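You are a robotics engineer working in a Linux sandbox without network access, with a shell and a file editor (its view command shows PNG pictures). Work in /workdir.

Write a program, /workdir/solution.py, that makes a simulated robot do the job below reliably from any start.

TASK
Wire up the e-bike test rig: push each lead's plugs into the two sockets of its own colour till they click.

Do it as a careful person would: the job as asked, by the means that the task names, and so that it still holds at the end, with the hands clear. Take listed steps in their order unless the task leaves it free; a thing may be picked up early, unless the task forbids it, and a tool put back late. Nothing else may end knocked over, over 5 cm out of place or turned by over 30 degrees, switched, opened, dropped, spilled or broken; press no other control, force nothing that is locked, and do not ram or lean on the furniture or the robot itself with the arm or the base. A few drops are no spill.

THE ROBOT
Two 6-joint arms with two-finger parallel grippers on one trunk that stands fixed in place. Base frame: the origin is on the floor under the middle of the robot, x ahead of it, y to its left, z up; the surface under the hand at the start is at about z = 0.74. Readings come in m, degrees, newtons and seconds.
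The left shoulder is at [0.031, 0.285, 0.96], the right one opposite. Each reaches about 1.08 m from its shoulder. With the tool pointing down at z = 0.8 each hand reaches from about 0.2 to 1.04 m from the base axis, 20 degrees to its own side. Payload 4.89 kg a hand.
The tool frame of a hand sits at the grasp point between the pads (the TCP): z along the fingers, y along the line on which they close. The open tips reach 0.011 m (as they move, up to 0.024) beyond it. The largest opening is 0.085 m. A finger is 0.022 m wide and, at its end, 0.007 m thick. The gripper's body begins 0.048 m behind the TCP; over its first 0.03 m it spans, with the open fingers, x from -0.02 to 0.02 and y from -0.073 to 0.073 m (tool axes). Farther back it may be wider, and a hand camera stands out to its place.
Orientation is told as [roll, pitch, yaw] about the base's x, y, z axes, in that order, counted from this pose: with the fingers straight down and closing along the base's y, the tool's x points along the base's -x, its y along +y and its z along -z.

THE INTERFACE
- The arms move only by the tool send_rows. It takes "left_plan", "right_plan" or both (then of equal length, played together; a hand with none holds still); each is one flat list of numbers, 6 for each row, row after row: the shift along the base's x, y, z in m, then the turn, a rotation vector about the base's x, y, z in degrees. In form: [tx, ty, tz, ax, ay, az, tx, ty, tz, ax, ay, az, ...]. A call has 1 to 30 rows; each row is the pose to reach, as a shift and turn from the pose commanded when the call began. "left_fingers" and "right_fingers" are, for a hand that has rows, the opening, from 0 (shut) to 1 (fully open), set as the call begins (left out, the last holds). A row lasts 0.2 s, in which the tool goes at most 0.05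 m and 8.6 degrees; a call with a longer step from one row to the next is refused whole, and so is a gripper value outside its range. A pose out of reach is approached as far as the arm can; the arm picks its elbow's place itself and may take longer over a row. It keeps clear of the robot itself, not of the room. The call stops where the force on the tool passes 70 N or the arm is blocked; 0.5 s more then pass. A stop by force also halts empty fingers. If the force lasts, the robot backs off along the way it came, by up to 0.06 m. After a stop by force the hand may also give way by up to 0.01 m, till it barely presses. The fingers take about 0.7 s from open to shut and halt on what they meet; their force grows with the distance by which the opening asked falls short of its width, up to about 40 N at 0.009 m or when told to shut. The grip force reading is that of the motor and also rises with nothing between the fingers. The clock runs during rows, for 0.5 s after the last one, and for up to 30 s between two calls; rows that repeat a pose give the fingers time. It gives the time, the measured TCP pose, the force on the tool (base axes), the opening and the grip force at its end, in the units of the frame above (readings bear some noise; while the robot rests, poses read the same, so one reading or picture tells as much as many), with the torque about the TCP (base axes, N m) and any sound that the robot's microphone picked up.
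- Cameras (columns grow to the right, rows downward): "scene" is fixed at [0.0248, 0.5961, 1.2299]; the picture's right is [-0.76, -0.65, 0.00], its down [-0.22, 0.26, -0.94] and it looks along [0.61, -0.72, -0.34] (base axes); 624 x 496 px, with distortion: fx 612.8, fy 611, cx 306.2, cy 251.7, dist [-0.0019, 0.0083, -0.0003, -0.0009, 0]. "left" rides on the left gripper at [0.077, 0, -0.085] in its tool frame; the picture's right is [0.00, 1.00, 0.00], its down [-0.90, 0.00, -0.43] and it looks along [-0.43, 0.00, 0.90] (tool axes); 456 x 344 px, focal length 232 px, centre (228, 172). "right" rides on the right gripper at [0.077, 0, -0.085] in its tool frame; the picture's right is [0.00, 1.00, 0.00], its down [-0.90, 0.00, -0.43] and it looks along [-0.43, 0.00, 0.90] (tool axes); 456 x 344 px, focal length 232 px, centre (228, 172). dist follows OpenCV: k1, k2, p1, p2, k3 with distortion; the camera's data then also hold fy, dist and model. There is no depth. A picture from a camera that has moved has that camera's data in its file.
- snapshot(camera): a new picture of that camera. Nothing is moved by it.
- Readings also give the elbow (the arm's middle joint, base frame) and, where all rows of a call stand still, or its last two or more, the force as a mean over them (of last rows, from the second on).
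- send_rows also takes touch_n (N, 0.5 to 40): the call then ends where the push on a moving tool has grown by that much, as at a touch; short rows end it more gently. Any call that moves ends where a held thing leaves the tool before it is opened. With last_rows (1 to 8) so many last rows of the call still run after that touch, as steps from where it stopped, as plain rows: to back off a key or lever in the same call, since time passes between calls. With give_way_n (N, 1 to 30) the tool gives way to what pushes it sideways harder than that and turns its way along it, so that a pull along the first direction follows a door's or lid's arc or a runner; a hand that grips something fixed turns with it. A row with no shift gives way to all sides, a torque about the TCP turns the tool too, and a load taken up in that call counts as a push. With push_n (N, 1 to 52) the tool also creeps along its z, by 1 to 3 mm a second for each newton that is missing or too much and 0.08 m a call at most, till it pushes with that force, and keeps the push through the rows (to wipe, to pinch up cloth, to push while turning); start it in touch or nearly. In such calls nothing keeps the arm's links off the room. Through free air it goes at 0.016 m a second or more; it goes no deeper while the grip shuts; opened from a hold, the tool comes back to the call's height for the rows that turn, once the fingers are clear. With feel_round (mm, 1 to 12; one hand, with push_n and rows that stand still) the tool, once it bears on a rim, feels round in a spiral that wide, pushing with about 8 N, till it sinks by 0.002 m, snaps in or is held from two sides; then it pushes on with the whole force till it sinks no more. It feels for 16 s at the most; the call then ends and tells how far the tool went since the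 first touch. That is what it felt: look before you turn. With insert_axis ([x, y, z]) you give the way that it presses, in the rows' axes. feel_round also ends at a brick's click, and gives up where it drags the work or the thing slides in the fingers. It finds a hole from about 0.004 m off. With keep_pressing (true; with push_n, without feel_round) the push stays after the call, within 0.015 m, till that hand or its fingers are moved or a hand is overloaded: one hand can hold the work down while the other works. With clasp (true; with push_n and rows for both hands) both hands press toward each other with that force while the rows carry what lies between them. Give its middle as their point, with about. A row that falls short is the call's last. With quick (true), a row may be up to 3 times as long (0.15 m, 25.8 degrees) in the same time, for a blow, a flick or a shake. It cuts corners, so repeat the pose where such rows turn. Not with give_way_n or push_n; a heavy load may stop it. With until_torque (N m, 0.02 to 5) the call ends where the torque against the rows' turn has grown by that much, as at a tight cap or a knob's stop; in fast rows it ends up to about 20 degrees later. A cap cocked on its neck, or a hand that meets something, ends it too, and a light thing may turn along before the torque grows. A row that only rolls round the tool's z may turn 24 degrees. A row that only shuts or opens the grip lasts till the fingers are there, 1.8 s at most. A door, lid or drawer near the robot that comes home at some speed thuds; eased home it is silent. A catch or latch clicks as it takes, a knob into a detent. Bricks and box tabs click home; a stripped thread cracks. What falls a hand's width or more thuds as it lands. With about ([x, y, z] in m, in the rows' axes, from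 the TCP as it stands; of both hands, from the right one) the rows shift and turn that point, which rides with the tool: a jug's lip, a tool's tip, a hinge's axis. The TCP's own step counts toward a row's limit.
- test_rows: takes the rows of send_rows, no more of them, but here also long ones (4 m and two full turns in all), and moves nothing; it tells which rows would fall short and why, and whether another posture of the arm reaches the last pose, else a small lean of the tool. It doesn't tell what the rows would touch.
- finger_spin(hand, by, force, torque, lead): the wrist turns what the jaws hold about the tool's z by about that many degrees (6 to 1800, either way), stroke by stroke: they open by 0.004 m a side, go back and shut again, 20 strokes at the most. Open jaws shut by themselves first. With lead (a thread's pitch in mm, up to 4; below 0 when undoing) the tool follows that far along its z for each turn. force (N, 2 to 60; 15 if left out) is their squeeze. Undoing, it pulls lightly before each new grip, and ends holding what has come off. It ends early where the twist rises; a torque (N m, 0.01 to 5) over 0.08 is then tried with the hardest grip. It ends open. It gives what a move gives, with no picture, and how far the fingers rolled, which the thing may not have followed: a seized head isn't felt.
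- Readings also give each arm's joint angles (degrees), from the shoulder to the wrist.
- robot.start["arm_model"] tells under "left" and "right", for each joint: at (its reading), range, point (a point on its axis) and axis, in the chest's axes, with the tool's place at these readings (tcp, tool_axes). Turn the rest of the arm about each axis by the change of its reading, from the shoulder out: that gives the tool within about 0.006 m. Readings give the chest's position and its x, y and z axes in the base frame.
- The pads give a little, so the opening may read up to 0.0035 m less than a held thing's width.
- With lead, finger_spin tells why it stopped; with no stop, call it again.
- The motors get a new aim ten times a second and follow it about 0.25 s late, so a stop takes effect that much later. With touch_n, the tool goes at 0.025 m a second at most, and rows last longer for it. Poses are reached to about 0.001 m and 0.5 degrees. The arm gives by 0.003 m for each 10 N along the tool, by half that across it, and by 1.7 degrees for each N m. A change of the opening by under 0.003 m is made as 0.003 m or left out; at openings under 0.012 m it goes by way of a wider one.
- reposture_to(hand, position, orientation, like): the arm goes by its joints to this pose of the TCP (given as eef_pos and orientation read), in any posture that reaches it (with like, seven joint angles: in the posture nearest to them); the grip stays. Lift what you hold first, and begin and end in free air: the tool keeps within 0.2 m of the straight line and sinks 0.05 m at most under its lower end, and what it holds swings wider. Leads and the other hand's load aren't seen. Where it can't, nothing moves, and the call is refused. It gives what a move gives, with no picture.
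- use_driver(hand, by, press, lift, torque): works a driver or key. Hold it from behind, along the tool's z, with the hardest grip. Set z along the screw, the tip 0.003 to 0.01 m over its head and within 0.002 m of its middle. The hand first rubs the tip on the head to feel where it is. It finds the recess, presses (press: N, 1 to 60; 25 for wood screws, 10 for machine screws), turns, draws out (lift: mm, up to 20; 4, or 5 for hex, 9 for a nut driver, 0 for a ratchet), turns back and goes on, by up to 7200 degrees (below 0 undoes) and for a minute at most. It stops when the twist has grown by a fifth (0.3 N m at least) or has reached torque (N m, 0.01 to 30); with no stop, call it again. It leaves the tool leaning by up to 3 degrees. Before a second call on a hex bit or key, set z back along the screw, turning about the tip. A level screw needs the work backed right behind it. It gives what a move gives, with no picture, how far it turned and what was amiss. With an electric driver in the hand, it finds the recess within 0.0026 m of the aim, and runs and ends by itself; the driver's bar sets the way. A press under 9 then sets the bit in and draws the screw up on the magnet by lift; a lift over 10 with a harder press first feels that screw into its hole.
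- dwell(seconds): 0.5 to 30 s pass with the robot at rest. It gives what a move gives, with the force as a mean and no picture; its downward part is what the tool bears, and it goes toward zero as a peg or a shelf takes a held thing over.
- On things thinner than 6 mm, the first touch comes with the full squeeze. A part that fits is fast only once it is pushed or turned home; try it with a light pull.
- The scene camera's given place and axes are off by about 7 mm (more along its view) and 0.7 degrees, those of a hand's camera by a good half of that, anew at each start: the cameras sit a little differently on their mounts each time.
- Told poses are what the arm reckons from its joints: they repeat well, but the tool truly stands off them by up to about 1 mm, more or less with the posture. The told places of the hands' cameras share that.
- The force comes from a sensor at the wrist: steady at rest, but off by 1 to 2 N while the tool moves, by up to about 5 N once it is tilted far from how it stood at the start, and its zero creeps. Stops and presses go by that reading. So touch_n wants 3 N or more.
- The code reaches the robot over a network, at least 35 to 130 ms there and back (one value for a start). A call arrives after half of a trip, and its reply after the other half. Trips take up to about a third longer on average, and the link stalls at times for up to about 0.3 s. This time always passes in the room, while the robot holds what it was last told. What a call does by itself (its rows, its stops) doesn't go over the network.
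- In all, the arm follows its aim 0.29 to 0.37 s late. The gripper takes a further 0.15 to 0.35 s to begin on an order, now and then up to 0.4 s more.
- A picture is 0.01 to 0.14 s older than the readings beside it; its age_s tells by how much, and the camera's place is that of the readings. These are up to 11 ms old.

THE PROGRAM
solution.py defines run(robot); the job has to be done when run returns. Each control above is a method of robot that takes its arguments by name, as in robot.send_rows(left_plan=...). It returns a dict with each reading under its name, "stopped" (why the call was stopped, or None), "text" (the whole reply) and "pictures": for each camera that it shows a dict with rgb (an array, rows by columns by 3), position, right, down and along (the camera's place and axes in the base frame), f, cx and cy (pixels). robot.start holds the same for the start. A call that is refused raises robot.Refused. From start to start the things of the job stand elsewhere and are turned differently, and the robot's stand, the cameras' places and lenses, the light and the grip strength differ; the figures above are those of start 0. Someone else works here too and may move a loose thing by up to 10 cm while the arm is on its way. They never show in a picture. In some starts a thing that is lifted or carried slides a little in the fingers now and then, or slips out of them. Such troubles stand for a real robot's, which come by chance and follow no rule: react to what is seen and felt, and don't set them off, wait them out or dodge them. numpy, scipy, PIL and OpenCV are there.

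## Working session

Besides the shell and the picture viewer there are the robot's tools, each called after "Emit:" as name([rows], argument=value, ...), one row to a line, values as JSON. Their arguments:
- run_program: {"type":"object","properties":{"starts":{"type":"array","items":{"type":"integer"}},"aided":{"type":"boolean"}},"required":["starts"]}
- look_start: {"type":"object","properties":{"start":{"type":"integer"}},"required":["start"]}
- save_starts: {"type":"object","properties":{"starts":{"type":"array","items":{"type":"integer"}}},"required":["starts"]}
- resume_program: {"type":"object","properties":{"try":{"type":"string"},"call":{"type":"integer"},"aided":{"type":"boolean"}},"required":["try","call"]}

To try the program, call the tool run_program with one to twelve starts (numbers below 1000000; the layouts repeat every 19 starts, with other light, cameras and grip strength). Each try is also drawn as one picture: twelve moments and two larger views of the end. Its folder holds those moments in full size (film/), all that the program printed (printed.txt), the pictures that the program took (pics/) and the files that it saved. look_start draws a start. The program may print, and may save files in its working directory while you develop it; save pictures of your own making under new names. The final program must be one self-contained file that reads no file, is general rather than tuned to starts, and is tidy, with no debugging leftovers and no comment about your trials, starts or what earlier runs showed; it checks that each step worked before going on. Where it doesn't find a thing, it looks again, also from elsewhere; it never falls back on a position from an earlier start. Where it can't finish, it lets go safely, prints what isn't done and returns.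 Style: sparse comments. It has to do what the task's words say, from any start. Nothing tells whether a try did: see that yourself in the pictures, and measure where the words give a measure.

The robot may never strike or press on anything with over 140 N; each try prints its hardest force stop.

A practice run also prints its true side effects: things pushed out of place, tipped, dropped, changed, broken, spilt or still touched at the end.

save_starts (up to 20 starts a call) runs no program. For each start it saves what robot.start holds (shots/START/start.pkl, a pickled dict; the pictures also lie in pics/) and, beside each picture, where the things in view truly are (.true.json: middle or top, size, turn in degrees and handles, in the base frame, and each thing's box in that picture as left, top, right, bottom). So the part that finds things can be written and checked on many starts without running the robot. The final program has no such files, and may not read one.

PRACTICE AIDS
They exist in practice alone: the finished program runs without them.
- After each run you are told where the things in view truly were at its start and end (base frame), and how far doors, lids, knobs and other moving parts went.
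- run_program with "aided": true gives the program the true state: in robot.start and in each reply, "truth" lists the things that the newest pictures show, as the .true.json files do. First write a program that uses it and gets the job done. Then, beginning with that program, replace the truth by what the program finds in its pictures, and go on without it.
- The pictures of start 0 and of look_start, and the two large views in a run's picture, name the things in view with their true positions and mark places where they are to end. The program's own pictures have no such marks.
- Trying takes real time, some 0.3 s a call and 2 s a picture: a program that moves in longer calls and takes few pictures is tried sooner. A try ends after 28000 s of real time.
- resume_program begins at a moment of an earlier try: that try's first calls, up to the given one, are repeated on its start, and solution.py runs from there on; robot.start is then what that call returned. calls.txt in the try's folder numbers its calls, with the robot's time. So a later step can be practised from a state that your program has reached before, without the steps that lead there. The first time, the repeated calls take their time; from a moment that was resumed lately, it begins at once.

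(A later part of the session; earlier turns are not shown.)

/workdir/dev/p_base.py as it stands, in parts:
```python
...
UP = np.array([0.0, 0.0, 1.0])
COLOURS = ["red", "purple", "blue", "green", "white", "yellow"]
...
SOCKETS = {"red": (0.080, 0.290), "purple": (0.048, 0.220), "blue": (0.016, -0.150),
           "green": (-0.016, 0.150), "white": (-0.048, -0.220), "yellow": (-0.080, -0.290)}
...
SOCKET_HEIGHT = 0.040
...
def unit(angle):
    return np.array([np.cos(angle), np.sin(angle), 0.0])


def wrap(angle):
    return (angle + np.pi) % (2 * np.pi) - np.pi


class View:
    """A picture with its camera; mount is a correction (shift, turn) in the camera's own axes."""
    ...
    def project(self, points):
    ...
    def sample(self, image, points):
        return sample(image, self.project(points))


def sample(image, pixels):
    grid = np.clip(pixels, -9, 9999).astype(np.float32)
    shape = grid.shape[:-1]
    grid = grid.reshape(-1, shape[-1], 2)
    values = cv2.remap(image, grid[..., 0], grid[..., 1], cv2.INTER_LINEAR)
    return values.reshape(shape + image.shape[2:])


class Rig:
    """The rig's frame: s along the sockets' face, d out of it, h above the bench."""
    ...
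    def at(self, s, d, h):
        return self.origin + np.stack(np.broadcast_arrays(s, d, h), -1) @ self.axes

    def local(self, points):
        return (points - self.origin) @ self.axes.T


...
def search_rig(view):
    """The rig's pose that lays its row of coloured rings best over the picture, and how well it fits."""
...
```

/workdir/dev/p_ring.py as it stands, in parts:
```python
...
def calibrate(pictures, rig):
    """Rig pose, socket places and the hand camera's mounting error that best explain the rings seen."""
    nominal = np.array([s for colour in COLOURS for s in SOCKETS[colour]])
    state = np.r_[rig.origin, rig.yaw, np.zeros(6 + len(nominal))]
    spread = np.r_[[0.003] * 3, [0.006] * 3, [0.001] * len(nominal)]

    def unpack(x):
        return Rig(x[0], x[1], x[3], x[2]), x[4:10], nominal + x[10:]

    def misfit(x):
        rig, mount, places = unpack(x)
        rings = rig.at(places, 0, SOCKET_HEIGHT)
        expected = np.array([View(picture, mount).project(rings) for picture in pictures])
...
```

View /workdir/view/a.png

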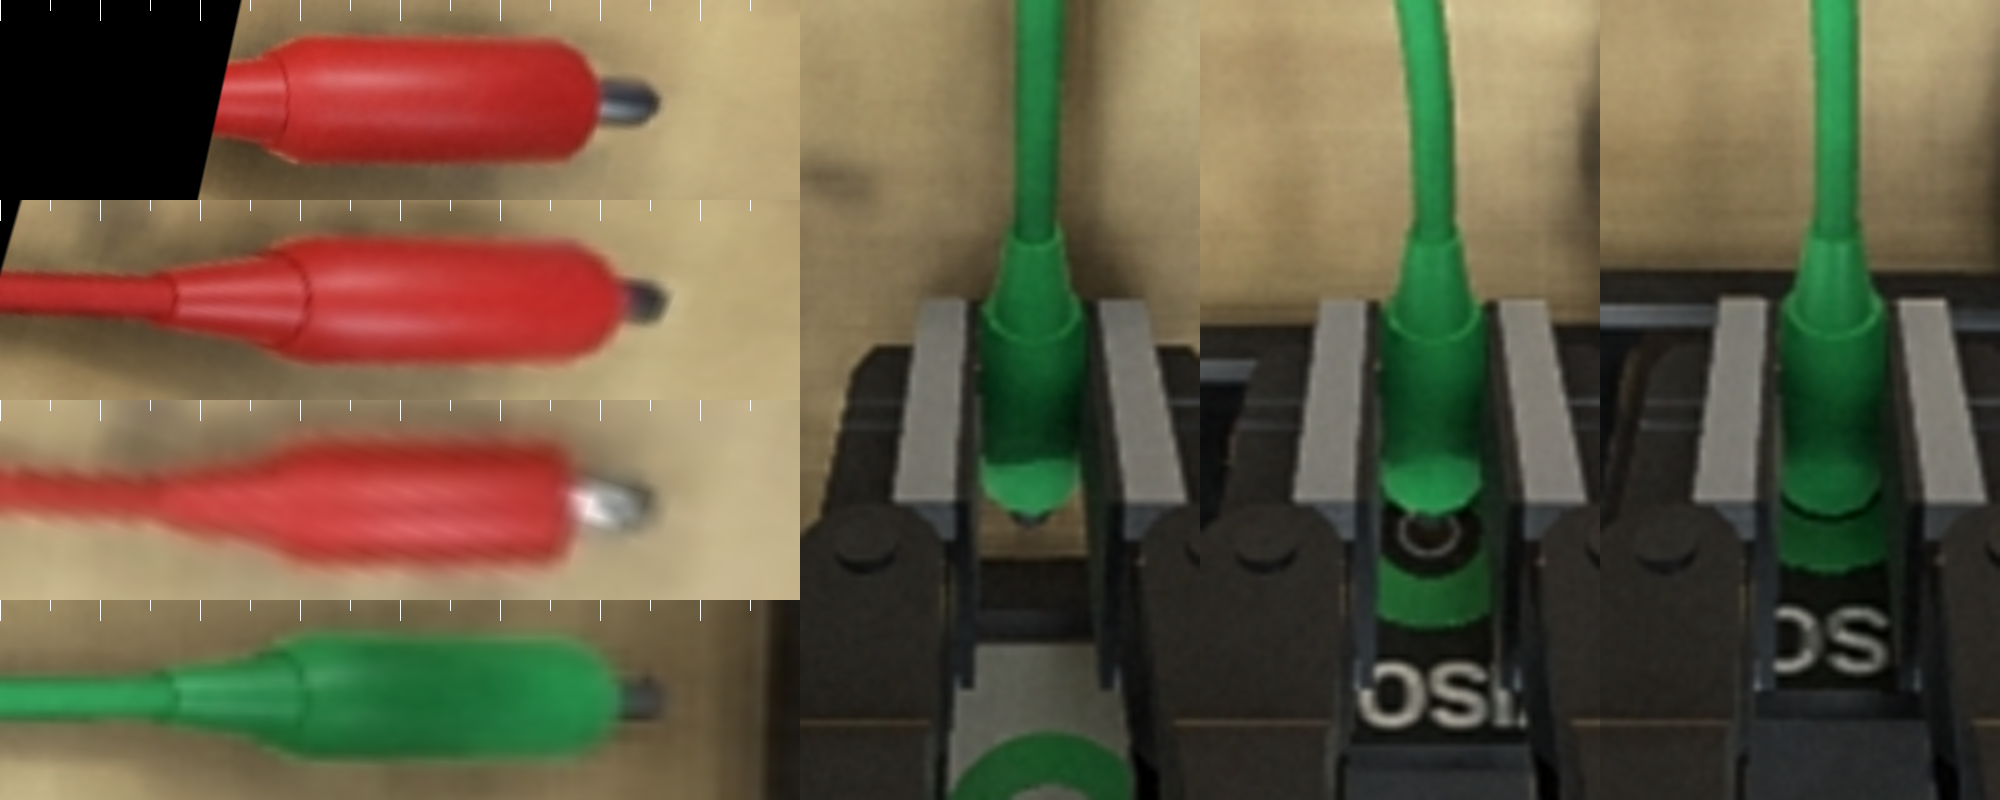

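```bash
cd /workdir/dev && cat > p_plug.py <<'EOF'


# A plug's outline: radius at places along its axis, counted from its middle towards the pin.
OUTLINE_T = np.array([-0.0245, -0.013, -0.0105, 0.016])
OUTLINE_R = np.array([0.0032, 0.0049, 0.0063, 0.0061])
PLUG_RADIUS, PLUG_FRONT, PIN_TIP = 0.0063, 0.016, 0.0245

# Log ratios red/green and blue/green of each lead, relative to those of the bench.
TINTS = {"red": (0.88, 0.17), "purple": (0.2, 0.95), "blue": (-0.55, 0.8),
         "green": (-0.9, -0.24), "white": (-0.12, 0.26), "yellow": (0.0, -0.75)}

CELL = 0.0015
MAP_S, MAP_D = np.meshgrid(np.arange(-0.46, 0.46, CELL), np.arange(0.0, 0.32, CELL))


def tint_maps(rgb, bench):
    """For each lead colour, how much of each pixel it covers."""
    ratio = np.log((rgb.astype(np.float32) + 12) / (np.asarray(bench, np.float32) + 12))
    light = ratio[..., 1]
    a, b = ratio[..., 0] - light, ratio[..., 2] - light
    maps = {}
    for colour, (ta, tb) in TINTS.items():
        size = ta * ta + tb * tb
        along, across = (a * ta + b * tb) / size, np.abs(a * tb - b * ta) / size
        aligned = np.clip((0.6 * along + 0.03 / size ** 0.5 - across) / (0.25 * np.abs(along) + 1e-3), 0, 1)
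        maps[colour] = np.clip(1.25 * along - 0.1, 0, 1) * aligned
    strength = np.hypot(a, b)
    maps["white"] *= np.clip((light + 0.3) / 0.25, 0, 1) * np.clip((0.6 - strength) / 0.15, 0, 1)
    maps["blue"] *= np.clip(np.maximum((strength - 0.35) / 0.15, -light / 0.15 * (strength > 0.3)), 0, 1)
    return maps


class Look:
    """A hand camera's picture, with the leads' colours picked out in it and on a map of the bench."""

    def __init__(self, view, rig, finger_row):
        self.view, self.rig = view, rig
        pixels = view.project(rig.at(MAP_S, MAP_D, PLUG_RADIUS))
        self.limit = np.array([view.rgb.shape[1] - 2, finger_row])
        self.seen = self.shows(pixels) & (MAP_D > 0.006)
        on_bench = self.seen & (MAP_D > 0.02) & (MAP_D < 0.22) & (MAP_S > -0.32)
        samples = sample(view.rgb, pixels)[on_bench]
        self.bench = np.median(samples if len(samples) > 100 else view.rgb[:100].reshape(-1, 3), axis=0)
        self.tints = tint_maps(view.rgb, self.bench)
        self.maps = {colour: sample(image, pixels) * self.seen for colour, image in self.tints.items()}

    def shows(self, pixels):
        return np.all((pixels > 1) & (pixels < self.limit), axis=-1)


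class Plug:
    def __init__(self, colour, pose, score):
        self.colour, self.pose, self.score = colour, np.array(pose, float), score
        self.centre, self.heading, self.pitch = self.pose[:3], self.pose[3], self.pose[4]


def plug_axes(poses):
    heading, pitch = poses[..., 3], poses[..., 4]
    return np.stack([np.cos(heading) * np.cos(pitch), np.sin(heading) * np.cos(pitch), np.sin(pitch)], -1)


def outline(poses, eye, grow):
    """Points on the silhouettes of plugs (x, y, z, heading, pitch) as seen from eye, grown outward."""
    centre, axis = poses[:, None, :3], plug_axes(poses)[:, None]
    sight = centre - eye
    side = np.cross(axis, sight)
    side /= np.linalg.norm(side, axis=-1, keepdims=True)
    rim = np.cross(axis, side)
    rim *= -np.sign((rim * sight).sum(-1, keepdims=True) * (axis * sight).sum(-1, keepdims=True))
    t = np.arange(-0.023, 0.015, 0.002)[:, None]
    radius = np.interp(t, OUTLINE_T, OUTLINE_R) + grow
    arc = np.radians(np.linspace(35, 145, 10))[:, None]
    front = (PLUG_FRONT + grow) * axis + (OUTLINE_R[-1] + 0.5 * grow) * (np.cos(arc) * side + np.sin(arc) * rim)
    return centre + np.concatenate([t * axis + radius * side, t * axis - radius * side, front], axis=1)


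def outline_score(looks, colour, poses, margin):
    total = 0
    for look in looks:
        inner, outer = (look.view.project(outline(poses, look.view.position, g)) for g in (-margin, margin))
        step = sample(look.tints[colour], inner) - sample(look.tints[colour], outer)
        total = total + (step * look.shows(outer)).mean(-1)
    return total / len(looks)


def climb(score, start, steps, rounds):
    """Pattern search for the highest score, on ever finer grids."""
    best = np.array(start, float)
    moves = np.array(list(itertools.product(*[(-1, 0, 1) if step else (0,) for step in steps]))) * steps
    for level in range(rounds):
        for _ in range(6):
            trials = best + moves * 0.5 ** level
            choice = trials[score(trials, level).argmax()]
            if np.allclose(choice, best, atol=1e-7, rtol=0):
                break
            best = choice
    return best


def fit_plug(looks, plug, free_height=False):
    """The plug's pose that best fits its outline in the looks."""
    lying = looks[0].rig.bench + PLUG_RADIUS

    def score(poses, level):
        doubt = 2.0 * np.abs(poses[:, 2] - lying) + 0.1 * np.abs(poses[:, 4])
        return outline_score(looks, plug.colour, poses, 0.0025 if level < 2 else 0.0013) - doubt

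    steps = np.array([0.002, 0.002, 0.002 * free_height, 0.08, 0.08 * free_height])
    pose = climb(score, plug.pose, steps, 5)
    return Plug(plug.colour, pose, float(outline_score(looks, plug.colour, pose[None], 0.002)[0]))


def plug_template(angle):
    y, x = np.mgrid[-22:23, -22:23] * CELL
    t, side = x * np.cos(angle) + y * np.sin(angle), np.abs(y * np.cos(angle) - x * np.sin(angle))
    radius = np.interp(t, OUTLINE_T, OUTLINE_R)
    inside = (t > -0.030) & (t < PLUG_FRONT - 0.001) & (side < radius - 0.001)
    flanks = (t > -0.026) & (t < PLUG_FRONT + 0.003) & (side > radius + 0.002) & (side < radius + 0.006)
    ahead = (t > PIN_TIP - 0.002) & (t < 0.031) & (side < 0.007)
    return (inside / inside.sum() - 0.7 * flanks / flanks.sum() - 0.4 * ahead / ahead.sum()).astype(np.float32)


ANGLES = np.radians(np.arange(0, 360, 10))
TEMPLATES = [plug_template(angle) for angle in ANGLES]


def find_plugs(look, colour):
    """Plugs of one colour that lie on the bench in a look, the clearest first."""
    scores = np.array([cv2.filter2D(look.maps[colour], -1, template, borderType=cv2.BORDER_CONSTANT)
                       for template in TEMPLATES])
    best, found = scores.max(0), []
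    for _ in range(4):
        cell = np.unravel_index(best.argmax(), best.shape)
        if best[cell] < 0.42:
            break
        best[np.hypot(MAP_S - MAP_S[cell], MAP_D - MAP_D[cell]) < 0.013] = 0
        centre = look.rig.at(MAP_S[cell], MAP_D[cell], PLUG_RADIUS)
        heading = look.rig.yaw + ANGLES[scores[(slice(None),) + cell].argmax()]
        fits = [fit_plug([look], Plug(colour, np.r_[centre + shift * unit(turn), turn, 0], 0))
                for turn, shift in ((heading, 0), (heading + np.pi, -0.006))]
        found.append(max(fits, key=lambda plug: plug.score))
    return distinct(found)


def distinct(plugs):
    kept = []
    for plug in sorted(plugs, key=lambda plug: -plug.score):
        if not any(other.colour == plug.colour and same_plug(other, plug) for other in kept):
            kept.append(plug)
    return kept


def same_plug(a, b):
    offset = b.centre - a.centre
    return abs(offset @ unit(a.heading)) < 0.035 and abs(offset @ unit(a.heading + np.pi / 2)) < 0.009
EOF
cat > t_plug.py <<'EOF'
exec(open('p_base.py').read()+open('p_ring.py').read()+open('p_plug.py').read())
import pickle,time
np.set_printoptions(suppress=True,linewidth=200,precision=1)
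cal=pickle.load(open('cal.pkl','rb'))
PAL=dict(red=(255,0,0),purple=(170,0,255),blue=(0,100,255),green=(0,220,0),white=(255,255,255),yellow=(255,230,0))
rows=[]
for st,(o,yaw,m) in cal.items():
    rig=Rig(o[0],o[1],yaw,o[2]); row=[]; out=''
    for n in ('t0','t1'):
        P=pickle.load(open(f'../runs/005_start{st}/{n}.pkl','rb')); t0=time.time()
        L=Look(View(P['pic'],m),rig,203)
        im=np.clip(sum(L.tints[c][...,None]*np.array(PAL[c]) for c in COLOURS),0,255).astype('u1')[:215]
        row.append(im)
        for c in COLOURS:
            for p in find_plugs(L,c):
                T=[t for t in P['truth'] if t['name']==c+' plug' and np.linalg.norm(t['centre']-p.centre)<0.012]
                e='?'
                if T:
                    dd=(p.centre-T[0]['centre'])*1e3; e=f"{dd@unit(p.heading):.1f},{dd@unit(p.heading+1.57):.1f},{np.degrees(wrap(p.heading-np.radians(T[0]['yaw']+90))):.0f}"
                out+=f' {c[0]}{p.score:.2f}({e})'
    print(st,out,round(time.time()-t0,1))
    rows.append(np.hstack(row))
cv2.imwrite('../view/a.png',np.hstack([np.vstack(rows[:3]),np.vstack(rows[3:])])[...,::-1])
EOF
python3 t_plug.py
```

```text
0  r0.96(-0.3,0.2,0) r0.96(0.7,-0.5,0) p0.92(0.6,-0.7,-0) p0.91(1.3,-0.2,-0) b0.96(0.6,-0.6,-0) b0.96(-0.1,-0.4,0) g0.92(0.1,-0.2,0) g0.91(0.1,0.1,1) w0.38(1.5,-2.1,-4) b0.98(0.0,-0.6,0) b0.98(0.6,-0.5,0) g0.94(0.2,0.2,0) g0.92(0.9,0.2,0) w0.99(0.0,0.1,0) w0.98(-0.0,-0.4,0) y0.88(?) y0.86(?) 1.4
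4  r0.85(-2.6,-0.1,1) r0.84(-1.6,-1.0,-1) p0.92(-1.7,-0.6,1) p0.88(-1.5,-0.8,2) b0.89(-1.1,-0.9,0) b0.87(-0.8,-0.4,1) g0.84(-1.6,-1.0,1) g0.82(-2.1,-0.5,1) p0.62(-1.5,-1.2,2) b0.84(-1.1,-0.6,2) b0.84(-0.7,-1.1,-0) g0.82(-2.6,-0.4,0) g0.81(-2.1,-0.8,0) w0.84(-1.1,0.1,0) w0.82(-0.6,-0.8,0) y0.82(?) y0.81(?) 1.5
6  r0.91(-1.8,0.7,0) r0.90(-1.9,0.3,1) p0.94(-0.6,0.6,1) p0.93(-1.4,0.6,1) b0.98(-1.8,0.7,-1) b0.97(-1.4,1.0,-1) g0.97(-1.8,0.7,-1) g0.96(-2.5,0.4,0) b0.98(-1.6,0.5,-0) b0.78(-2.0,1.0,-4) g0.94(-2.9,0.4,-1) g0.93(-1.5,0.6,-0) w0.93(-0.8,0.5,-1) w0.91(-1.2,0.5,0) w0.01(?) y0.93(?) y0.83(?) 1.4
9  r0.95(-1.2,1.6,0) r0.95(-0.9,1.8,-0) p0.97(-1.2,1.6,-0) p0.97(-1.3,1.6,-0) b0.97(-0.8,1.4,-0) b0.97(-1.1,2.3,0) g0.95(-1.0,1.1,1) g0.95(-0.7,1.4,-0) p0.44(-1.2,1.1,4) b0.96(-0.8,1.0,-0) b0.96(-1.6,1.8,-0) g0.95(-1.0,1.5,0) g0.94(-1.0,1.1,-0) w1.00(-1.1,2.1,0) w0.99(-0.8,1.0,-0) y0.93(?) y0.91(?) y0.42(?) 1.4
12  r0.98(-0.1,1.3,-0) r0.98(-0.3,1.4,-0) p0.98(0.2,1.0,1) p0.94(0.5,0.8,1) b0.98(-0.3,1.3,-0) b0.97(-0.1,0.7,0) g0.94(-0.0,0.0,0) g0.94(0.5,0.7,0) b0.98(-0.2,0.9,2) b0.97(-0.1,1.3,0) g0.99(0.1,0.1,0) g0.98(0.1,0.8,-0) w0.98(0.8,1.1,0) w0.96(0.3,1.1,-0) y0.93(?) y0.93(?) y0.40(?) 1.4
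16  r0.97(-2.0,-0.4,0) r0.96(-1.3,-1.0,0) p0.98(-1.5,-0.0,-0) p0.98(-1.7,-0.0,-0) b0.99(-1.7,-0.7,-0) b0.99(-1.5,-1.0,0) g0.96(-1.8,-0.3,-0) g0.96(-1.6,-0.6,-1) b0.99(-1.3,-0.7,1) b0.99(-1.6,-0.6,-0) g0.98(-1.7,-0.2,-0) g0.98(-1.6,-0.5,-0) w0.97(-0.5,-0.9,0) w0.96(-0.9,-0.3,0) y0.93(?) y0.91(?) 1.5
```

View /workdir/view/a.png

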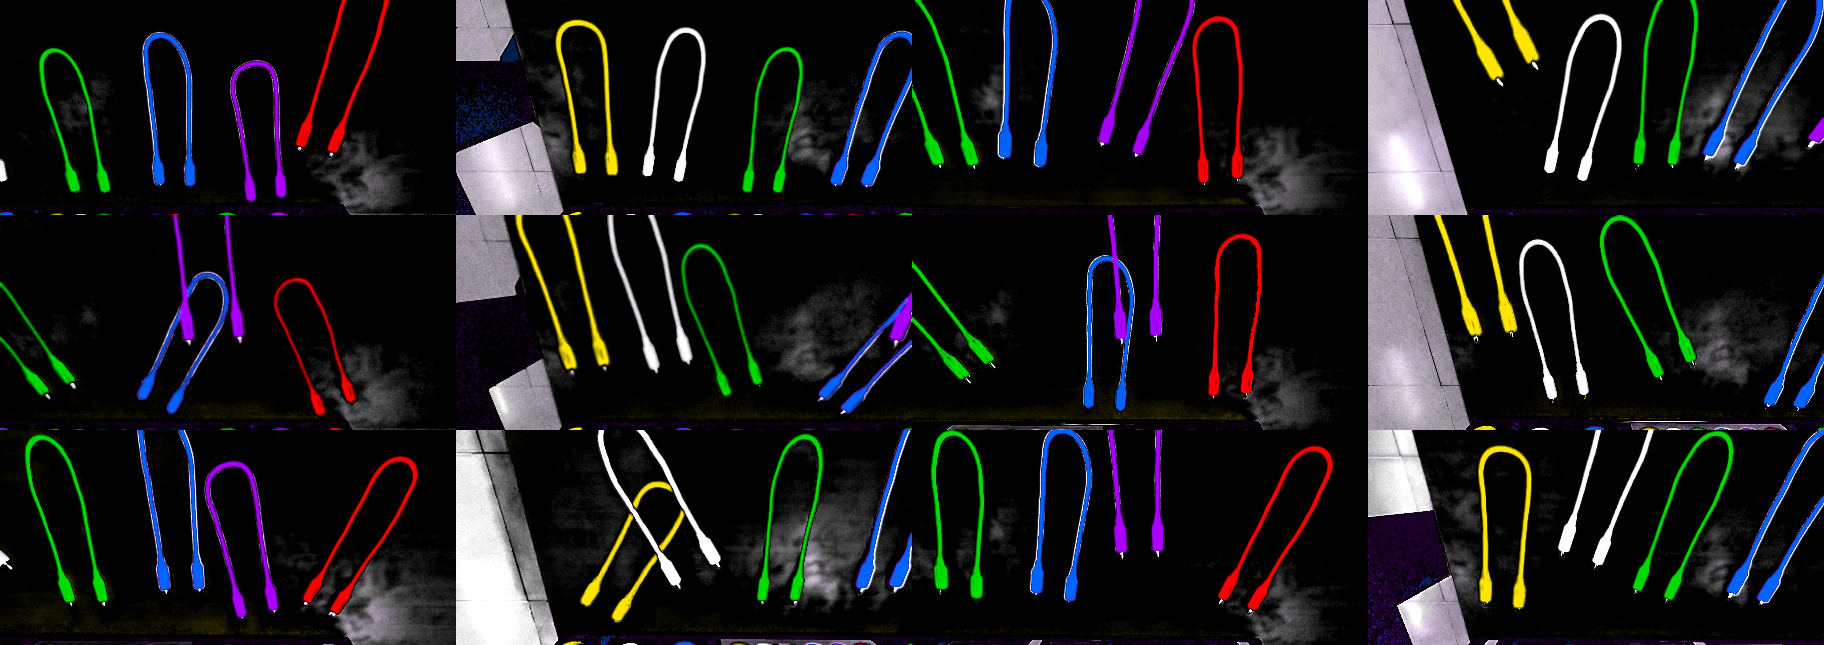

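```bash
cd /workdir/dev && python3 - <<'EOF'
s=open('p_plug.py').read()
s=s.replace('''-light / 0.15 * (strength > 0.3)), 0, 1)
    return maps''','''-light / 0.15 * (strength > 0.3)), 0, 1)
    halo = cv2.dilate(np.maximum(maps["blue"], maps["purple"]), np.ones((3, 3)))
    maps["white"] *= np.clip(1.5 - 2 * halo, 0, 1)
    return maps''')
open('p_plug.py','w').write(s)
s=open('p_ring.py').read()
s=s.replace("[0.003] * 3, [0.006] * 3, [0.001]","0.003, 0.003, 0.006, [0.006] * 3, [0.001]")
open('p_ring.py','w').write(s)
EOF
cat > p_hand.py <<'EOF'


TOOL_DOWN = np.diag([-1.0, 1.0, -1.0])
CAMERA_ON_TOOL = np.array([0.077, 0.0, -0.085])
FULL_OPENING = 0.085


def tool_axes(heading, lean):
    """Fingers down and leaning towards the heading by so many degrees, the camera behind them."""
    return Rotation.from_euler("yz", [-np.radians(lean), heading]).as_matrix() @ TOOL_DOWN


class Hand:
    def __init__(self, robot, side):
        self.robot, self.side = robot, side
        self.heard = []
        self.read(robot.start)
        self.aim, self.aim_axes = self.position, self.axes

    def read(self, reply):
        self.reply = reply
        self.position = np.array(reply[self.side + "_eef_pos"])
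        self.axes = Rotation.from_euler("xyz", reply[self.side + "_orientation"], degrees=True).as_matrix() @ TOOL_DOWN
        self.force = np.array(reply[self.side + "_ft_force"])
        self.width = reply[self.side + "_grip_width"]
        self.stopped = reply.get("stopped")
        self.heard = str(reply.get("heard") or "")

    def move(self, *poses, step=0.035, opening=None, rest=0, **options):
        """Go through poses (position, axes or None); False if the arm was stopped on the way."""
        path, (position, axes) = [], (self.aim, self.aim_axes)
        for goal, goal_axes in poses or [(position, axes)]:
            goal_axes = axes if goal_axes is None else goal_axes
            turn = Rotation.from_matrix(goal_axes @ axes.T).as_rotvec()
            count = int(max(np.linalg.norm(goal - position) / step, np.linalg.norm(turn) / 0.13)) + 1
            path += [(position + (goal - position) * share, Rotation.from_rotvec(turn * share).as_matrix() @ axes)
                     for share in np.arange(1, count + 1) / count]
            position, axes = path[-1]
        path += path[-1:] * rest
        if opening is not None:
            options[self.side + "_fingers"] = float(opening / FULL_OPENING)
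        while path:
            part, path = path[:20], path[20:]
            plan = [np.r_[p - self.aim, Rotation.from_matrix(r @ self.aim_axes.T).as_rotvec(degrees=True)]
                    for p, r in part]
            self.read(self.robot.send_rows(**{self.side + "_plan": np.ravel(plan).tolist()}, **options))
            if self.stopped:
                self.aim, self.aim_axes = self.position, self.axes
                return False
            self.aim, self.aim_axes = part[-1]
        return True

    def settle(self, position, axes, tolerance=0.0006):
        """Trim the aim till the measured pose is the one wanted."""
        for _ in range(3):
            turn = Rotation.from_matrix(axes @ self.axes.T).magnitude()
            if np.linalg.norm(position - self.position) < tolerance and turn < 0.012:
                break
            self.aim, self.aim_axes = self.position, self.axes
            self.move((position, axes), rest=1)

    def picture(self):
        return self.robot.snapshot(camera=self.side)["pictures"][self.side]
EOF
cat > e5.py <<'EOF'
import pickle
LEAN=15
def truth_in_tool(hand,colour):
    out=[]
    for t in hand.reply.get('truth') or []:
        if t['name']==colour+' plug':
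            l=hand.axes.T@(np.array(t['centre'])-hand.position)
            if np.linalg.norm(l)<0.04: out.append(((l*1e3).round(1).tolist(),t['tilt']))
    return out
def run(robot):
    np.set_printoptions(suppress=True,precision=4)
    hand=Hand(robot,'left'); other=Hand(robot,'right'); log=[]
    other.move((np.array([0.42,-0.60,1.20]),None))
    sc,rig=search_rig(View(robot.start['pictures']['scene']))
    mount=np.zeros(6)
    def camgo(s,d,h,lean,turn=0,**k):
        R=tool_axes(rig.inward+np.radians(turn),lean); hand.move((rig.at(s,d,h)-R@CAMERA_ON_TOOL,R),rest=1,**k); return hand.picture()
    def look(tag,pic=None):
        pic=pic or hand.picture(); v=View(pic,mount)
        log.append(dict(tag=tag,pic=pic,p=hand.position,R=hand.axes,w=hand.width,truth=hand.reply.get('truth')))
        return Look(v,rig,v.project(hand.position+hand.axes@[0.011,0,0.024])[1]-1)
    pics=[camgo(0,0.30,0.34,20)]
    sc,rig=search_rig(View(pics[0]))
    pics+=[camgo(*a) for a in [(-0.22,0.19,0.12,45),(-0.10,0.16,0.12,45,35),(0,0.15,0.17,20),(0.10,0.16,0.12,45,-35),(0.22,0.19,0.12,45)]]
    rig,mount,places=calibrate(pics,rig)
    last={}
    for c in COLOURS: last[c]=0.25-0.1*COLOURS.index(c)
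    try:
      for colour in ['purple','blue','white','green','red','yellow']:
        free=list(SOCKETS[colour])
        for k in range(2):
          for attempt in range(2):
            L=look(f'top {colour}{k}',camgo(np.clip(last[colour],-0.2,0.2),0.2,0.28,0))
            plugs=[p for p in find_plugs(L,colour) if p.score>0.5][:2-k]
            if not plugs: print('none',colour); continue
            plugs.sort(key=lambda p:rig.local(p.centre)[0])
            ss=[rig.local(p.centre)[0] for p in plugs]; last[colour]=np.mean(ss)
            s=min(free,key=lambda s:abs(s-np.mean(ss)))
            plug=plugs[-1] if s==max(free) else plugs[0]
            R=tool_axes(plug.heading,LEAN)
            hand.move((plug.centre-R[:,2]*0.02+0.045*UP,R),opening=0.028,rest=1)
            H=look(f'hover {colour}{k}')
            p2=fit_plug([L,H],plug,True); p1=fit_plug([H],plug)
            R=tool_axes(p2.heading,LEAN); tcp=p2.centre-0.001*unit(p2.heading)-R[:,2]*0.020; tcp[2]=rig.bench+0.026
            ok=hand.move((tcp,R),step=0.005,touch_n=5)
            hand.move(opening=0,rest=3)
            held=hand.axes.T@(p2.centre-hand.position); held[1]=0
            print(colour,k,'rig',rig.local(p2.centre),round(np.degrees(wrap(p2.heading-rig.inward))),'pitch',round(np.degrees(p2.pitch)),'sc',round(p2.score,2),round(p1.score,2),'down',ok,'w',hand.width,'held',(held*1e3).round(1),truth_in_tool(hand,colour))
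            look(f'grip {colour}{k}')
            if hand.width<0.009: 
                hand.move((hand.aim+0.08*UP,None),opening=0.028); continue
            R=tool_axes(rig.inward,LEAN); pre=rig.at(s,PIN_TIP+0.005,SOCKET_HEIGHT)-R@held
            ok=hand.move((hand.aim+0.055*UP,None),(pre+0.022*UP+0.008*rig.axes[1],R),(pre,R),step=0.02,rest=1)
            if not ok: print('   carry',hand.stopped); hand.move((hand.aim+0.08*UP,None),opening=0.028); continue
            hand.settle(pre,R); look(f'pre {colour}{k}'); f0=hand.force
            out=f'   pre {truth_in_tool(hand,colour)} f0 {f0}'
            snap=False
            for push in (0.017,0.003,0.003,0.003,0.003):
                hand.move((hand.aim-push*rig.axes[1],None),step=0.003,rest=1)
                out+=f" | {rig.local(hand.position+hand.axes@held)[1]*1e3:.1f} {(hand.force-f0)@rig.axes[1]:.0f}N {hand.heard}"
                if 'snap' in hand.heard: snap=True; break
            print(out)
            hand.aim=hand.position
            if not snap: hand.move((hand.aim+0.03*rig.axes[1],None))
            else: hand.move((hand.aim+0.002*rig.axes[1],None))
            hand.move(opening=0.022,rest=2)
            hand.move((hand.aim+0.05*UP+0.012*rig.axes[1],None))
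            if snap: free.remove(s); break
      look('end',camgo(0,0.25,0.36,5,opening=0.085))
    finally:
      pickle.dump(dict(log=log,rig=(rig.origin,rig.yaw),mount=mount),open('log.pkl','wb'))
EOF
cat p_base.py p_ring.py p_plug.py p_hand.py e5.py > ../solution.py
```

```text
(no output)
```

Emit:
run_program(starts=[0,1,2,3], aided=true)

```text
start 0: the program ran to its end; ended at 179 s after 143 calls; force stops 0; side effects: none; picture: runs/007_start0/film.png
truly, at the start (base frame, m): red lead middle [0.914, 0.092, 0.743]; red plug middle [0.918, -0.005, 0.746], turned 169.0 degrees; red plug middle [0.876, 0.002, 0.746], turned 169.0 degrees; purple lead middle [0.818, 0.021, 0.743]; purple plug middle [0.854, -0.07, 0.746], turned -171.0 degrees; purple plug middle [0.812, -0.076, 0.746], turned -171.0 degrees; green lead middle [0.592, 0.032, 0.743]; green plug middle [0.611, -0.063, 0.746], turned 179.0 degrees; green plug middle [0.569, -0.062, 0.746], turned 179.0 degrees; blue lead middle [0.713, 0.044, 0.743]; blue plug middle [0.731, -0.052, 0.746], turned 178.0 degrees; blue plug middle [0.689, -0.051, 0.746], turned 178.0 degrees; white lead middle [0.475, 0.051, 0.743]; white plug middle [0.477, -0.046, 0.746], turned 169.0 degrees; white plug middle [0.436, -0.038, 0.746], turned 169.0 degrees; yellow lead middle [0.37, 0.059, 0.743]
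truly, at the end (base frame, m): red lead middle [0.914, 0.092, 0.743]; red plug middle [0.918, -0.005, 0.746], turned 169.0 degrees; red plug middle [0.876, 0.002, 0.746], turned 169.0 degrees; purple lead middle [0.818, 0.021, 0.743]; purple plug middle [0.854, -0.07, 0.746], turned -171.0 degrees; purple plug middle [0.812, -0.076, 0.746], turned -171.0 degrees; green lead middle [0.592, 0.032, 0.743]; green plug middle [0.611, -0.063, 0.746], turned 179.0 degrees; green plug middle [0.569, -0.062, 0.746], turned 179.0 degrees; blue lead middle [0.634, 0.005, 0.757]; blue plug middle [0.646, -0.089, 0.78], turned 180.0 degrees; blue plug middle [0.676, -0.075, 0.747], turned -141.0 degrees; white lead middle [0.496, -0.005, 0.767]; white plug middle [0.582, -0.089, 0.78], turned 180.0 degrees; white plug middle [0.41, -0.089, 0.779], turned 179.0 degrees; yellow lead middle [0.37, 0.059, 0.743]
none purple
none purple
none purple
none purple
blue 0 rig [0.1007 0.0526 0.0054] -2 pitch -5 sc 0.75 0.85 down True w 0.0124 held [-0.3  0.  21.5] [([-0.2, 0.4, 21.0], 90)]
   pre [([-0.8, 1.0, 20.9], 90)] f0 [-0.2 -0.3  0.7] | 16.7 11N snap
none blue
none blue
white 0 rig [-0.1941  0.0671  0.0064] -12 pitch 0 sc 0.99 1.0 down True w 0.0124 held [ 2.8  0.  19.8] [([3.4, 0.8, 20.1], 90)]
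   pre [([3.0, 0.6, 20.4], 92)] f0 [-0.6 -1.   0. ] | 16.3 12N snap
white 1 rig [-0.1484  0.0456  0.0078] 24 pitch -1 sc 0.75 0.89 down True w 0.0128 held [ 2.3  0.  18.6] [([0.8, 0.8, 20.9], 90)]
   pre [([0.8, 1.1, 20.1], 90)] f0 [-0.6 -1.1 -0.1] | 17.9 16N snap
none green
none green
none green
none green
red 0 rig [0.2878 0.0988 0.0064] -10 pitch 0 sc 0.98 1.0 down True w 0.0 held [ 5.9  0.  50.5] []
red 0 rig [0.2881 0.0989 0.0054] -11 pitch 0 sc 0.96 1.0 down True w 0.0 held [ 3.5  0.  42.8] []
red 1 rig [0.2465 0.1069 0.0064] -11 pitch 0 sc 0.97 1.0 down True w 0.0 held [ 3.6  0.  41.9] []
red 1 rig [0.2464 0.1068 0.0064] -11 pitch 0 sc 0.97 1.0 down True w 0.0 held [ 4.   0.  41.4] []
yellow 0 rig [-0.2854  0.0718  0.0068] -3 pitch 2 sc 0.89 0.98 down True w 0.0 held [-0.3  0.  42.4] []
yellow 0 rig [-0.2854  0.0714  0.0063] -3 pitch 3 sc 0.89 0.98 down True w 0.0 held [-0.4  0.  43.8] []
yellow 1 rig [-0.2853  0.0714  0.0063] -3 pitch 5 sc 0.83 0.97 down True w 0.0 held [-0.5  0.  43. ] []
yellow 1 rig [-0.2855  0.0718  0.0068] -3 pitch 4 sc 0.89 0.97 down True w 0.0 held [ 0.2  0.  42.9] []

start 1: the program ran to its end; ended at 271 s after 182 calls; force stops 1, the hardest at 166 N; side effects: none; picture: runs/007_start1/film.png
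truly, at the start (base frame, m): red lead middle [0.8, 0.1, 0.743]; red plug middle [0.854, 0.019, 0.746], turned -159.0 degrees; red plug middle [0.815, 0.004, 0.746], turned -159.0 degrees; purple lead middle [0.689, 0.187, 0.743]; purple plug middle [0.7, 0.09, 0.751], turned 177.0 degrees; purple plug middle [0.67, 0.094, 0.747], turned -180.0 degrees; green lead middle [0.54, 0.09, 0.743]; green plug middle [0.533, -0.007, 0.746], turned 164.0 degrees; green plug middle [0.493, 0.005, 0.746], turned 164.0 degrees; blue lead middle [0.682, 0.095, 0.743]; blue plug middle [0.664, 0.0, 0.746], turned 155.0 degrees; blue plug middle [0.624, 0.016, 0.746], turned 156.0 degrees; white lead middle [0.448, 0.156, 0.743]; white plug middle [0.438, 0.059, 0.746], turned 161.0 degrees; white plug middle [0.398, 0.072, 0.746], turned 161.0 degrees; yellow lead middle [0.291, 0.174, 0.743]
truly, at the end (base frame, m): red lead middle [0.859, 0.062, 0.754]; red plug middle [0.87, -0.039, 0.78], turned 180.0 degrees; red plug middle [0.807, -0.02, 0.747], turned 163.0 degrees; purple lead middle [0.721, 0.043, 0.762]; purple plug middle [0.8, -0.039, 0.78], turned -179.0 degrees; purple plug middle [0.629, -0.038, 0.781], turned 178.0 degrees; green lead middle [0.532, 0.047, 0.755]; green plug middle [0.583, -0.025, 0.747], turned -159.0 degrees; green plug middle [0.564, -0.039, 0.78], turned -180.0 degrees; blue lead middle [0.63, 0.037, 0.743]; blue plug middle [0.702, -0.031, 0.746], turned -153.0 degrees; blue plug middle [0.644, -0.003, 0.747], turned -58.0 degrees; white lead middle [0.452, 0.044, 0.763]; white plug middle [0.532, -0.038, 0.779], turned 179.0 degrees; white plug middle [0.361, -0.038, 0.779], turned 178.0 degrees; yellow lead middle [0.301, 0.068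, 0.754]
purple 0 rig [0.0904 0.1493 0.0075] 2 pitch -2 sc 0.96 0.99 down True w 0.0129 held [-0.8  0.  20. ] [([-8.6, 32.2, 18.8], 90), ([-2.7, 0.4, 21.3], 88)]
   pre [([-2.9, -0.3, 20.7], 88)] f0 [0.2 1.1 0. ] | 18.4 16N snap
purple 1 rig [0.146  0.0981 0.0074] 55 pitch -1 sc 0.98 1.0 down True w 0.0131 held [ 1.3  0.  18.8] [([-0.4, -0.1, 20.0], 90)]
   pre [([-0.5, 0.0, 20.4], 88)] f0 [ 0.3  0.  -0.2] | 20.4 21N  | 16.5 19N snap
blue 0 rig [0.0629 0.051  0.0073] 122 pitch -1 sc 0.67 0.63 down False w 0.0023 held [ 5.8  0.  49.5] []
blue 0 rig [0.0629 0.0509 0.008 ] 122 pitch 0 sc 0.65 0.7 down False w 0.0037 held [ 6.2  0.  43.9] []
blue 1 rig [0.058  0.0476 0.0072] 128 pitch -3 sc 0.58 0.68 down False w 0.0032 held [11.3  0.  46.7] []
blue 1 rig [0.0631 0.051  0.0077] 122 pitch 0 sc 0.66 0.67 down False w 0.0032 held [ 6.   0.  43.6] []
white 0 rig [-0.1812  0.1274  0.0063] -18 pitch -2 sc 0.95 1.0 down True w 0.0129 held [ 0.1  0.  21.4] [([-1.9, -0.0, 22.5], 90)]
   pre [([-2.0, -0.3, 22.1], 90)] f0 [0.3 0.2 0.2] | 17.3 16N snap
white 1 rig [-0.1232  0.0765  0.0078] 44 pitch 0 sc 0.87 0.89 down True w 0.0131 held [ 2.3  0.  18.7] [([1.0, 0.2, 20.1], 90)]
   pre [([0.9, 0.1, 20.4], 90)] f0 [ 0.2 -0.8 -0.2] | 17.0 16N snap
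green 0 rig [-0.0871  0.0589  0.0062] -16 pitch -5 sc 0.96 1.0 down True w 0.0124 held [ 3.3  0.  19.5] [([2.4, 0.8, 20.1], 90)]
   pre [([2.2, 0.4, 19.8], 90)] f0 [ 0.  -0.6  0.2] | 15.6 12N snap
none green
none green
red 0 rig [0.2737 0.0734 0.0064] 21 pitch -4 sc 0.99 1.0 down True w 0.0124 held [ 2.3  0.  19.5] [([1.1, 0.2, 20.5], 90)]
   pre [([1.0, -0.1, 20.3], 90)] f0 [ 0.  -0.5  0. ] | 17.4 14N  | 15.7 24N snap
red 1 rig [0.2297 0.0536 0.0112] 178 pitch 0 sc 0.33 0.26 down False w 0.0 held [ 29.4   0.  111.6] []
none red
yellow 0 rig [-0.295   0.1333  0.0061] 10 pitch 2 sc 0.84 0.88 down True w 0.0124 held [-0.6  0.  21. ] []
   pre [] f0 [0.4 0.2 0.2] | 17.3 16N snap
yellow 1 rig [-0.1982  0.0661  0.0072] 38 pitch 0 sc 0.74 0.8 down False w 0.0 held [10.2  0.  44.4] []
yellow 1 rig [-0.1976  0.0656  0.0069] 39 pitch 3 sc 0.75 0.8 down False w 0.0 held [ 5.2  0.  40.8] []

start 2: the program ran to its end; ended at 250 s after 184 calls; force stops 0; side effects: none; picture: runs/007_start2/film.png
truly, at the start (base frame, m): red lead middle [0.865, 0.087, 0.743]; red plug middle [0.846, -0.009, 0.746], turned 156.0 degrees; red plug middle [0.808, 0.008, 0.746], turned 156.0 degrees; purple lead middle [0.706, 0.066, 0.743]; purple plug middle [0.732, -0.028, 0.746], turned -177.0 degrees; purple plug middle [0.69, -0.029, 0.746], turned -177.0 degrees; green lead middle [0.528, 0.101, 0.743]; green plug middle [0.542, 0.005, 0.746], turned 176.0 degrees; green plug middle [0.5, 0.008, 0.746], turned 176.0 degrees; blue lead middle [0.63, 0.09, 0.743]; blue plug middle [0.623, -0.007, 0.746], turned 163.0 degrees; blue plug middle [0.582, 0.005, 0.746], turned 163.0 degrees; white lead middle [0.39, 0.076, 0.743]; white plug middle [0.422, -0.013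, 0.746], turned -168.0 degrees; white plug middle [0.381, -0.022, 0.746], turned -168.0 degrees; yellow lead middle [0.304, 0.18, 0.743]
truly, at the end (base frame, m): red lead middle [0.766, 0.037, 0.769]; red plug middle [0.87, -0.039, 0.78], turned -180.0 degrees; red plug middle [0.66, -0.038, 0.78], turned 179.0 degrees; purple lead middle [0.706, 0.066, 0.743]; purple plug middle [0.732, -0.028, 0.746], turned -177.0 degrees; purple plug middle [0.69, -0.029, 0.746], turned -177.0 degrees; green lead middle [0.53, 0.101, 0.743]; green plug middle [0.542, 0.005, 0.746], turned 175.0 degrees; green plug middle [0.5, 0.008, 0.746], turned 173.0 degrees; blue lead middle [0.586, 0.06, 0.754]; blue plug middle [0.596, -0.039, 0.78], turned 180.0 degrees; blue plug middle [0.565, -0.029, 0.747], turned -177.0 degrees; white lead middle [0.465, -0.009, 0.766]; white plug middle [0.361, -0.038, 0.78], turned 177.0 degrees; white plug middle [0.497, 0.102, 0.747], turned 11.0 degrees; yellow lead middle [0.512, 0.06, 0.756]
none purple
none purple
none purple
none purple
blue 0 rig [0.043  0.0484 0.0075] -17 pitch -3 sc 0.85 1.0 down True w 0.0124 held [-1.4  0.  19.5] [([-1.0, 0.7, 22.0], 90)]
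   pre [([-1.2, 0.7, 21.3], 90)] f0 [-0.5 -0.1  0.3] | 18.6 15N  | 16.8 20N snap
none blue
none blue
white 0 rig [-0.1584  0.0425  0.007 ] 12 pitch -1 sc 0.86 1.0 down True w 0.0124 held [ 5.1  0.  17.5] [([4.0, 0.3, 19.8], 90)]
   pre [([4.2, 0.6, 19.6], 92)] f0 [-0.8 -0.7 -0.5] | 17.7 18N snap
white 1 rig [-0.2156  0.148   0.0168] 15 pitch -4 sc 0.49 0.49 down True w 0.0128 held [0.7 0.  8.6] []
   pre [] f0 [-12.    2.1  -0.4] | 18.8 18N  | 18.6 27N  | 15.6 26N  | 15.5 34N  | 15.4 43N 
white 1 rig [-0.0852  0.1597  0.0075] -167 pitch 0 sc 0.96 0.96 down True w 0.0 held [27.   0.  58.6] []
green 0 rig [-0.0793  0.0629  0.0064] -2 pitch -3 sc 0.94 0.98 down True w 0.0 held [ 0.9  0.  56.6] []
green 0 rig [-0.0791  0.0627  0.0064] -4 pitch 0 sc 0.93 0.99 down True w 0.0 held [ 1.5  0.  56.5] []
green 1 rig [-0.0791  0.0627  0.0063] -4 pitch 0 sc 0.94 0.99 down True w 0.0 held [ 1.9  0.  56.7] []
green 1 rig [-0.0791  0.0629  0.0062] -4 pitch 0 sc 0.93 0.99 down True w 0.0 held [ 2.2  0.  56.2] []
red 0 rig [0.267  0.0451 0.0062] -25 pitch 3 sc 0.91 0.98 down False w 0.0 held [21.3  0.  74.5] []
red 0 rig [0.2668 0.0456 0.0063] -24 pitch 0 sc 0.8 1.0 down True w 0.0124 held [-0.8  0.  20.1] [([0.5, 0.6, 21.1], 90)]
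   pre [([0.6, 0.6, 20.7], 90)] f0 [-0.4 -0.8 -0.2] | 20.2 18N  | 16.0 18N snap
red 1 rig [0.2151 0.0486 0.0072] -27 pitch 0 sc 0.89 1.0 down True w 0.0132 held [ 4.6  0.  18.4] [([4.8, 0.4, 19.5], 90)]
   pre [([4.4, 1.2, 19.5], 91)] f0 [-0.4 -0.5 -0.1] | 16.9 11N snap
yellow 0 rig [-0.059   0.0457  0.012 ] -4 pitch 11 sc 0.71 0.88 down False w 0.0036 held [ 4.3  0.  24.8] []
yellow 0 rig [-0.0581  0.0487  0.01  ] -3 pitch 0 sc 0.72 0.75 down False w 0.0028 held [ 1.   0.  27.9] []
yellow 1 rig [-0.1798  0.1081  0.0071] -52 pitch 0 sc 0.96 1.0 down True w 0.0124 held [-1.   0.  19.4] []
   pre [] f0 [-0.5 -0.8  0.2] | 17.5 14N snap

start 3: the program ran to its end; ended at 211 s after 157 calls; force stops 1, the hardest at 109 N; side effects: none; picture: runs/007_start3/film.png
truly, at the start (base frame, m): red lead middle [0.764, 0.398, 0.743]; red plug middle [0.846, 0.346, 0.746], turned -135.0 degrees; red plug middle [0.816, 0.316, 0.746], turned -135.0 degrees; purple lead middle [0.681, 0.349, 0.743]; purple plug middle [0.73, 0.265, 0.746], turned -162.0 degrees; purple plug middle [0.69, 0.253, 0.746], turned -162.0 degrees; green lead middle [0.574, 0.103, 0.743]; green plug middle [0.664, 0.067, 0.746], turned -124.0 degrees; green plug middle [0.64, 0.032, 0.746], turned -124.0 degrees; blue lead middle [0.64, 0.199, 0.743]; blue plug middle [0.723, 0.149, 0.746], turned -134.0 degrees; blue plug middle [0.694, 0.119, 0.746], turned -134.0 degrees; white lead middle [0.448, 0.008, 0.743]; white plug middle [0.54, -0.022, 0.746], turned -121.0 degrees; white plug middle [0.519, -0.059, 0.746], turned -121.0 degrees; yellow lead middle [0.389, -0.076, 0.743]
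truly, at the end (base frame, m): red lead middle [0.811, 0.331, 0.753]; red plug middle [0.89, 0.27, 0.779], turned -135.0 degrees; red plug middle [0.843, 0.242, 0.747], turned -145.0 degrees; purple lead middle [0.718, 0.217, 0.77]; purple plug middle [0.84, 0.22, 0.78], turned -134.0 degrees; purple plug middle [0.719, 0.099, 0.78], turned -136.0 degrees; green lead middle [0.574, 0.103, 0.743]; green plug middle [0.664, 0.067, 0.746], turned -124.0 degrees; green plug middle [0.64, 0.032, 0.746], turned -124.0 degrees; blue lead middle [0.663, 0.163, 0.758]; blue plug middle [0.696, 0.076, 0.78], turned -135.0 degrees; blue plug middle [0.686, 0.077, 0.747], turned -153.0 degrees; white lead middle [0.532, 0.029, 0.768]; white plug middle [0.651, 0.031, 0.78], turned -135.0 degrees; white plug middle [0.53, -0.091, 0.78], turned -136.0 degrees; yellow lead middle [0.397, -0.079, 0.745]
purple 0 rig [0.1745 0.1264 0.0062] -27 pitch 0 sc 0.96 1.0 down True w 0.0124 held [-0.7  0.  20.4] [([-1.1, 0.3, 21.3], 90)]
   pre [([-1.8, 0.2, 21.4], 90)] f0 [0.3 0.6 0. ] | 16.7 12N snap
purple 1 rig [0.1131 0.1278 0.0057] -71 pitch 0 sc 0.94 0.96 down True w 0.0124 held [ 0.1  0.  20.9] [([-1.7, -0.5, 21.7], 90)]
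   pre [([-0.9, 0.1, 21.5], 89)] f0 [ 1.1  0.  -0.2] | 17.6 17N snap
blue 0 rig [0.0866 0.0481 0.0063] 1 pitch 0 sc 0.86 1.0 down True w 0.0124 held [ 3.8  0.  19.4] [([4.5, 0.7, 20.1], 90)]
   pre [([4.0, -0.4, 19.8], 90)] f0 [ 1.2 -0.2 -0.3] | 17.2 15N  | 15.8 20N snap
none blue
none blue
white 0 rig [-0.2049  0.0479  0.0079] 14 pitch -1 sc 0.87 1.0 down True w 0.0124 held [ 4.6  0.  17.3] [([4.0, -0.1, 20.0], 90)]
   pre [([3.7, 0.3, 19.2], 90)] f0 [ 0.9  0.1 -0.4] | 17.2 15N snap
white 1 rig [-0.152   0.0412  0.0078] 21 pitch 0 sc 0.82 1.0 down True w 0.0128 held [ 3.   0.  18.4] [([2.2, -0.5, 20.0], 90)]
   pre [([2.3, -0.2, 20.6], 89)] f0 [ 0.9 -0.4 -0.5] | 17.0 18N snap
none green
none green
none green
none green
red 0 rig [0.3127 0.1012 0.006 ] 0 pitch 0 sc 0.95 1.0 down True w 0.0124 held [ 3.4  0.  19.5] [([3.5, -0.6, 20.2], 90)]
   pre [([3.4, 0.6, 20.5], 90)] f0 [ 0.9 -0.4 -0.5] | 19.2 23N  | 17.2 29N snap
none red
none red
yellow 0 rig [-0.2493  0.0506  0.007 ] 26 pitch 4 sc 0.84 0.95 down True w 0.0128 held [ 6.3  0.  19.6] []
   pre [] f0 [ 0.5 -0.4 -0.3] | 18.1 19N  | 18.0 27N  | 18.0 39N  | 18.0 46N  | 18.1 54N 
yellow 0 rig [-0.2918  0.0482  0.0063] -177 pitch 0 sc 0.34 0.54 down False w 0.0 held [-8.5  0.  92.2] []
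none yellow
none yellow
```

```bash
cd /workdir/dev && cat > logmont.py <<'EOF'
import sys,pickle,re
from PIL import Image, ImageDraw
out,cols,sc=sys.argv[1],int(sys.argv[2]),float(sys.argv[3]); ims=[]
for a in sys.argv[4:]:
    run,pat=a.split(':')
    for i,e in enumerate(pickle.load(open(f'/workdir/runs/{run}/log.pkl','rb'))['log']):
        if 'pic' in e and re.search(pat,f"#{i}# {e['tag']}"):
            im=Image.fromarray(e['pic']['rgb']); im=im.resize((int(im.width*sc),int(im.height*sc)),Image.LANCZOS)
            ImageDraw.Draw(im).text((3,im.height-12),f"{run} #{i} {e['tag']}",fill=(255,255,0)); ims.append(im)
w=max(i.width for i in ims); h=max(i.height for i in ims)
W=Image.new('RGB',(w*cols,h*((len(ims)+cols-1)//cols)))
for k,im in enumerate(ims): W.paste(im,(w*(k%cols),h*(k//cols)))
W.save('/workdir/view/'+out+'.png'); print(len(ims))
EOF
python3 logmont.py a 4 1 '007_start1:top (purple|blue0|white|green0|red|yellow0)|end' '007_start2:top (white1|red1)|end' '007_start3:top purple1|end'
```

```text
18
```

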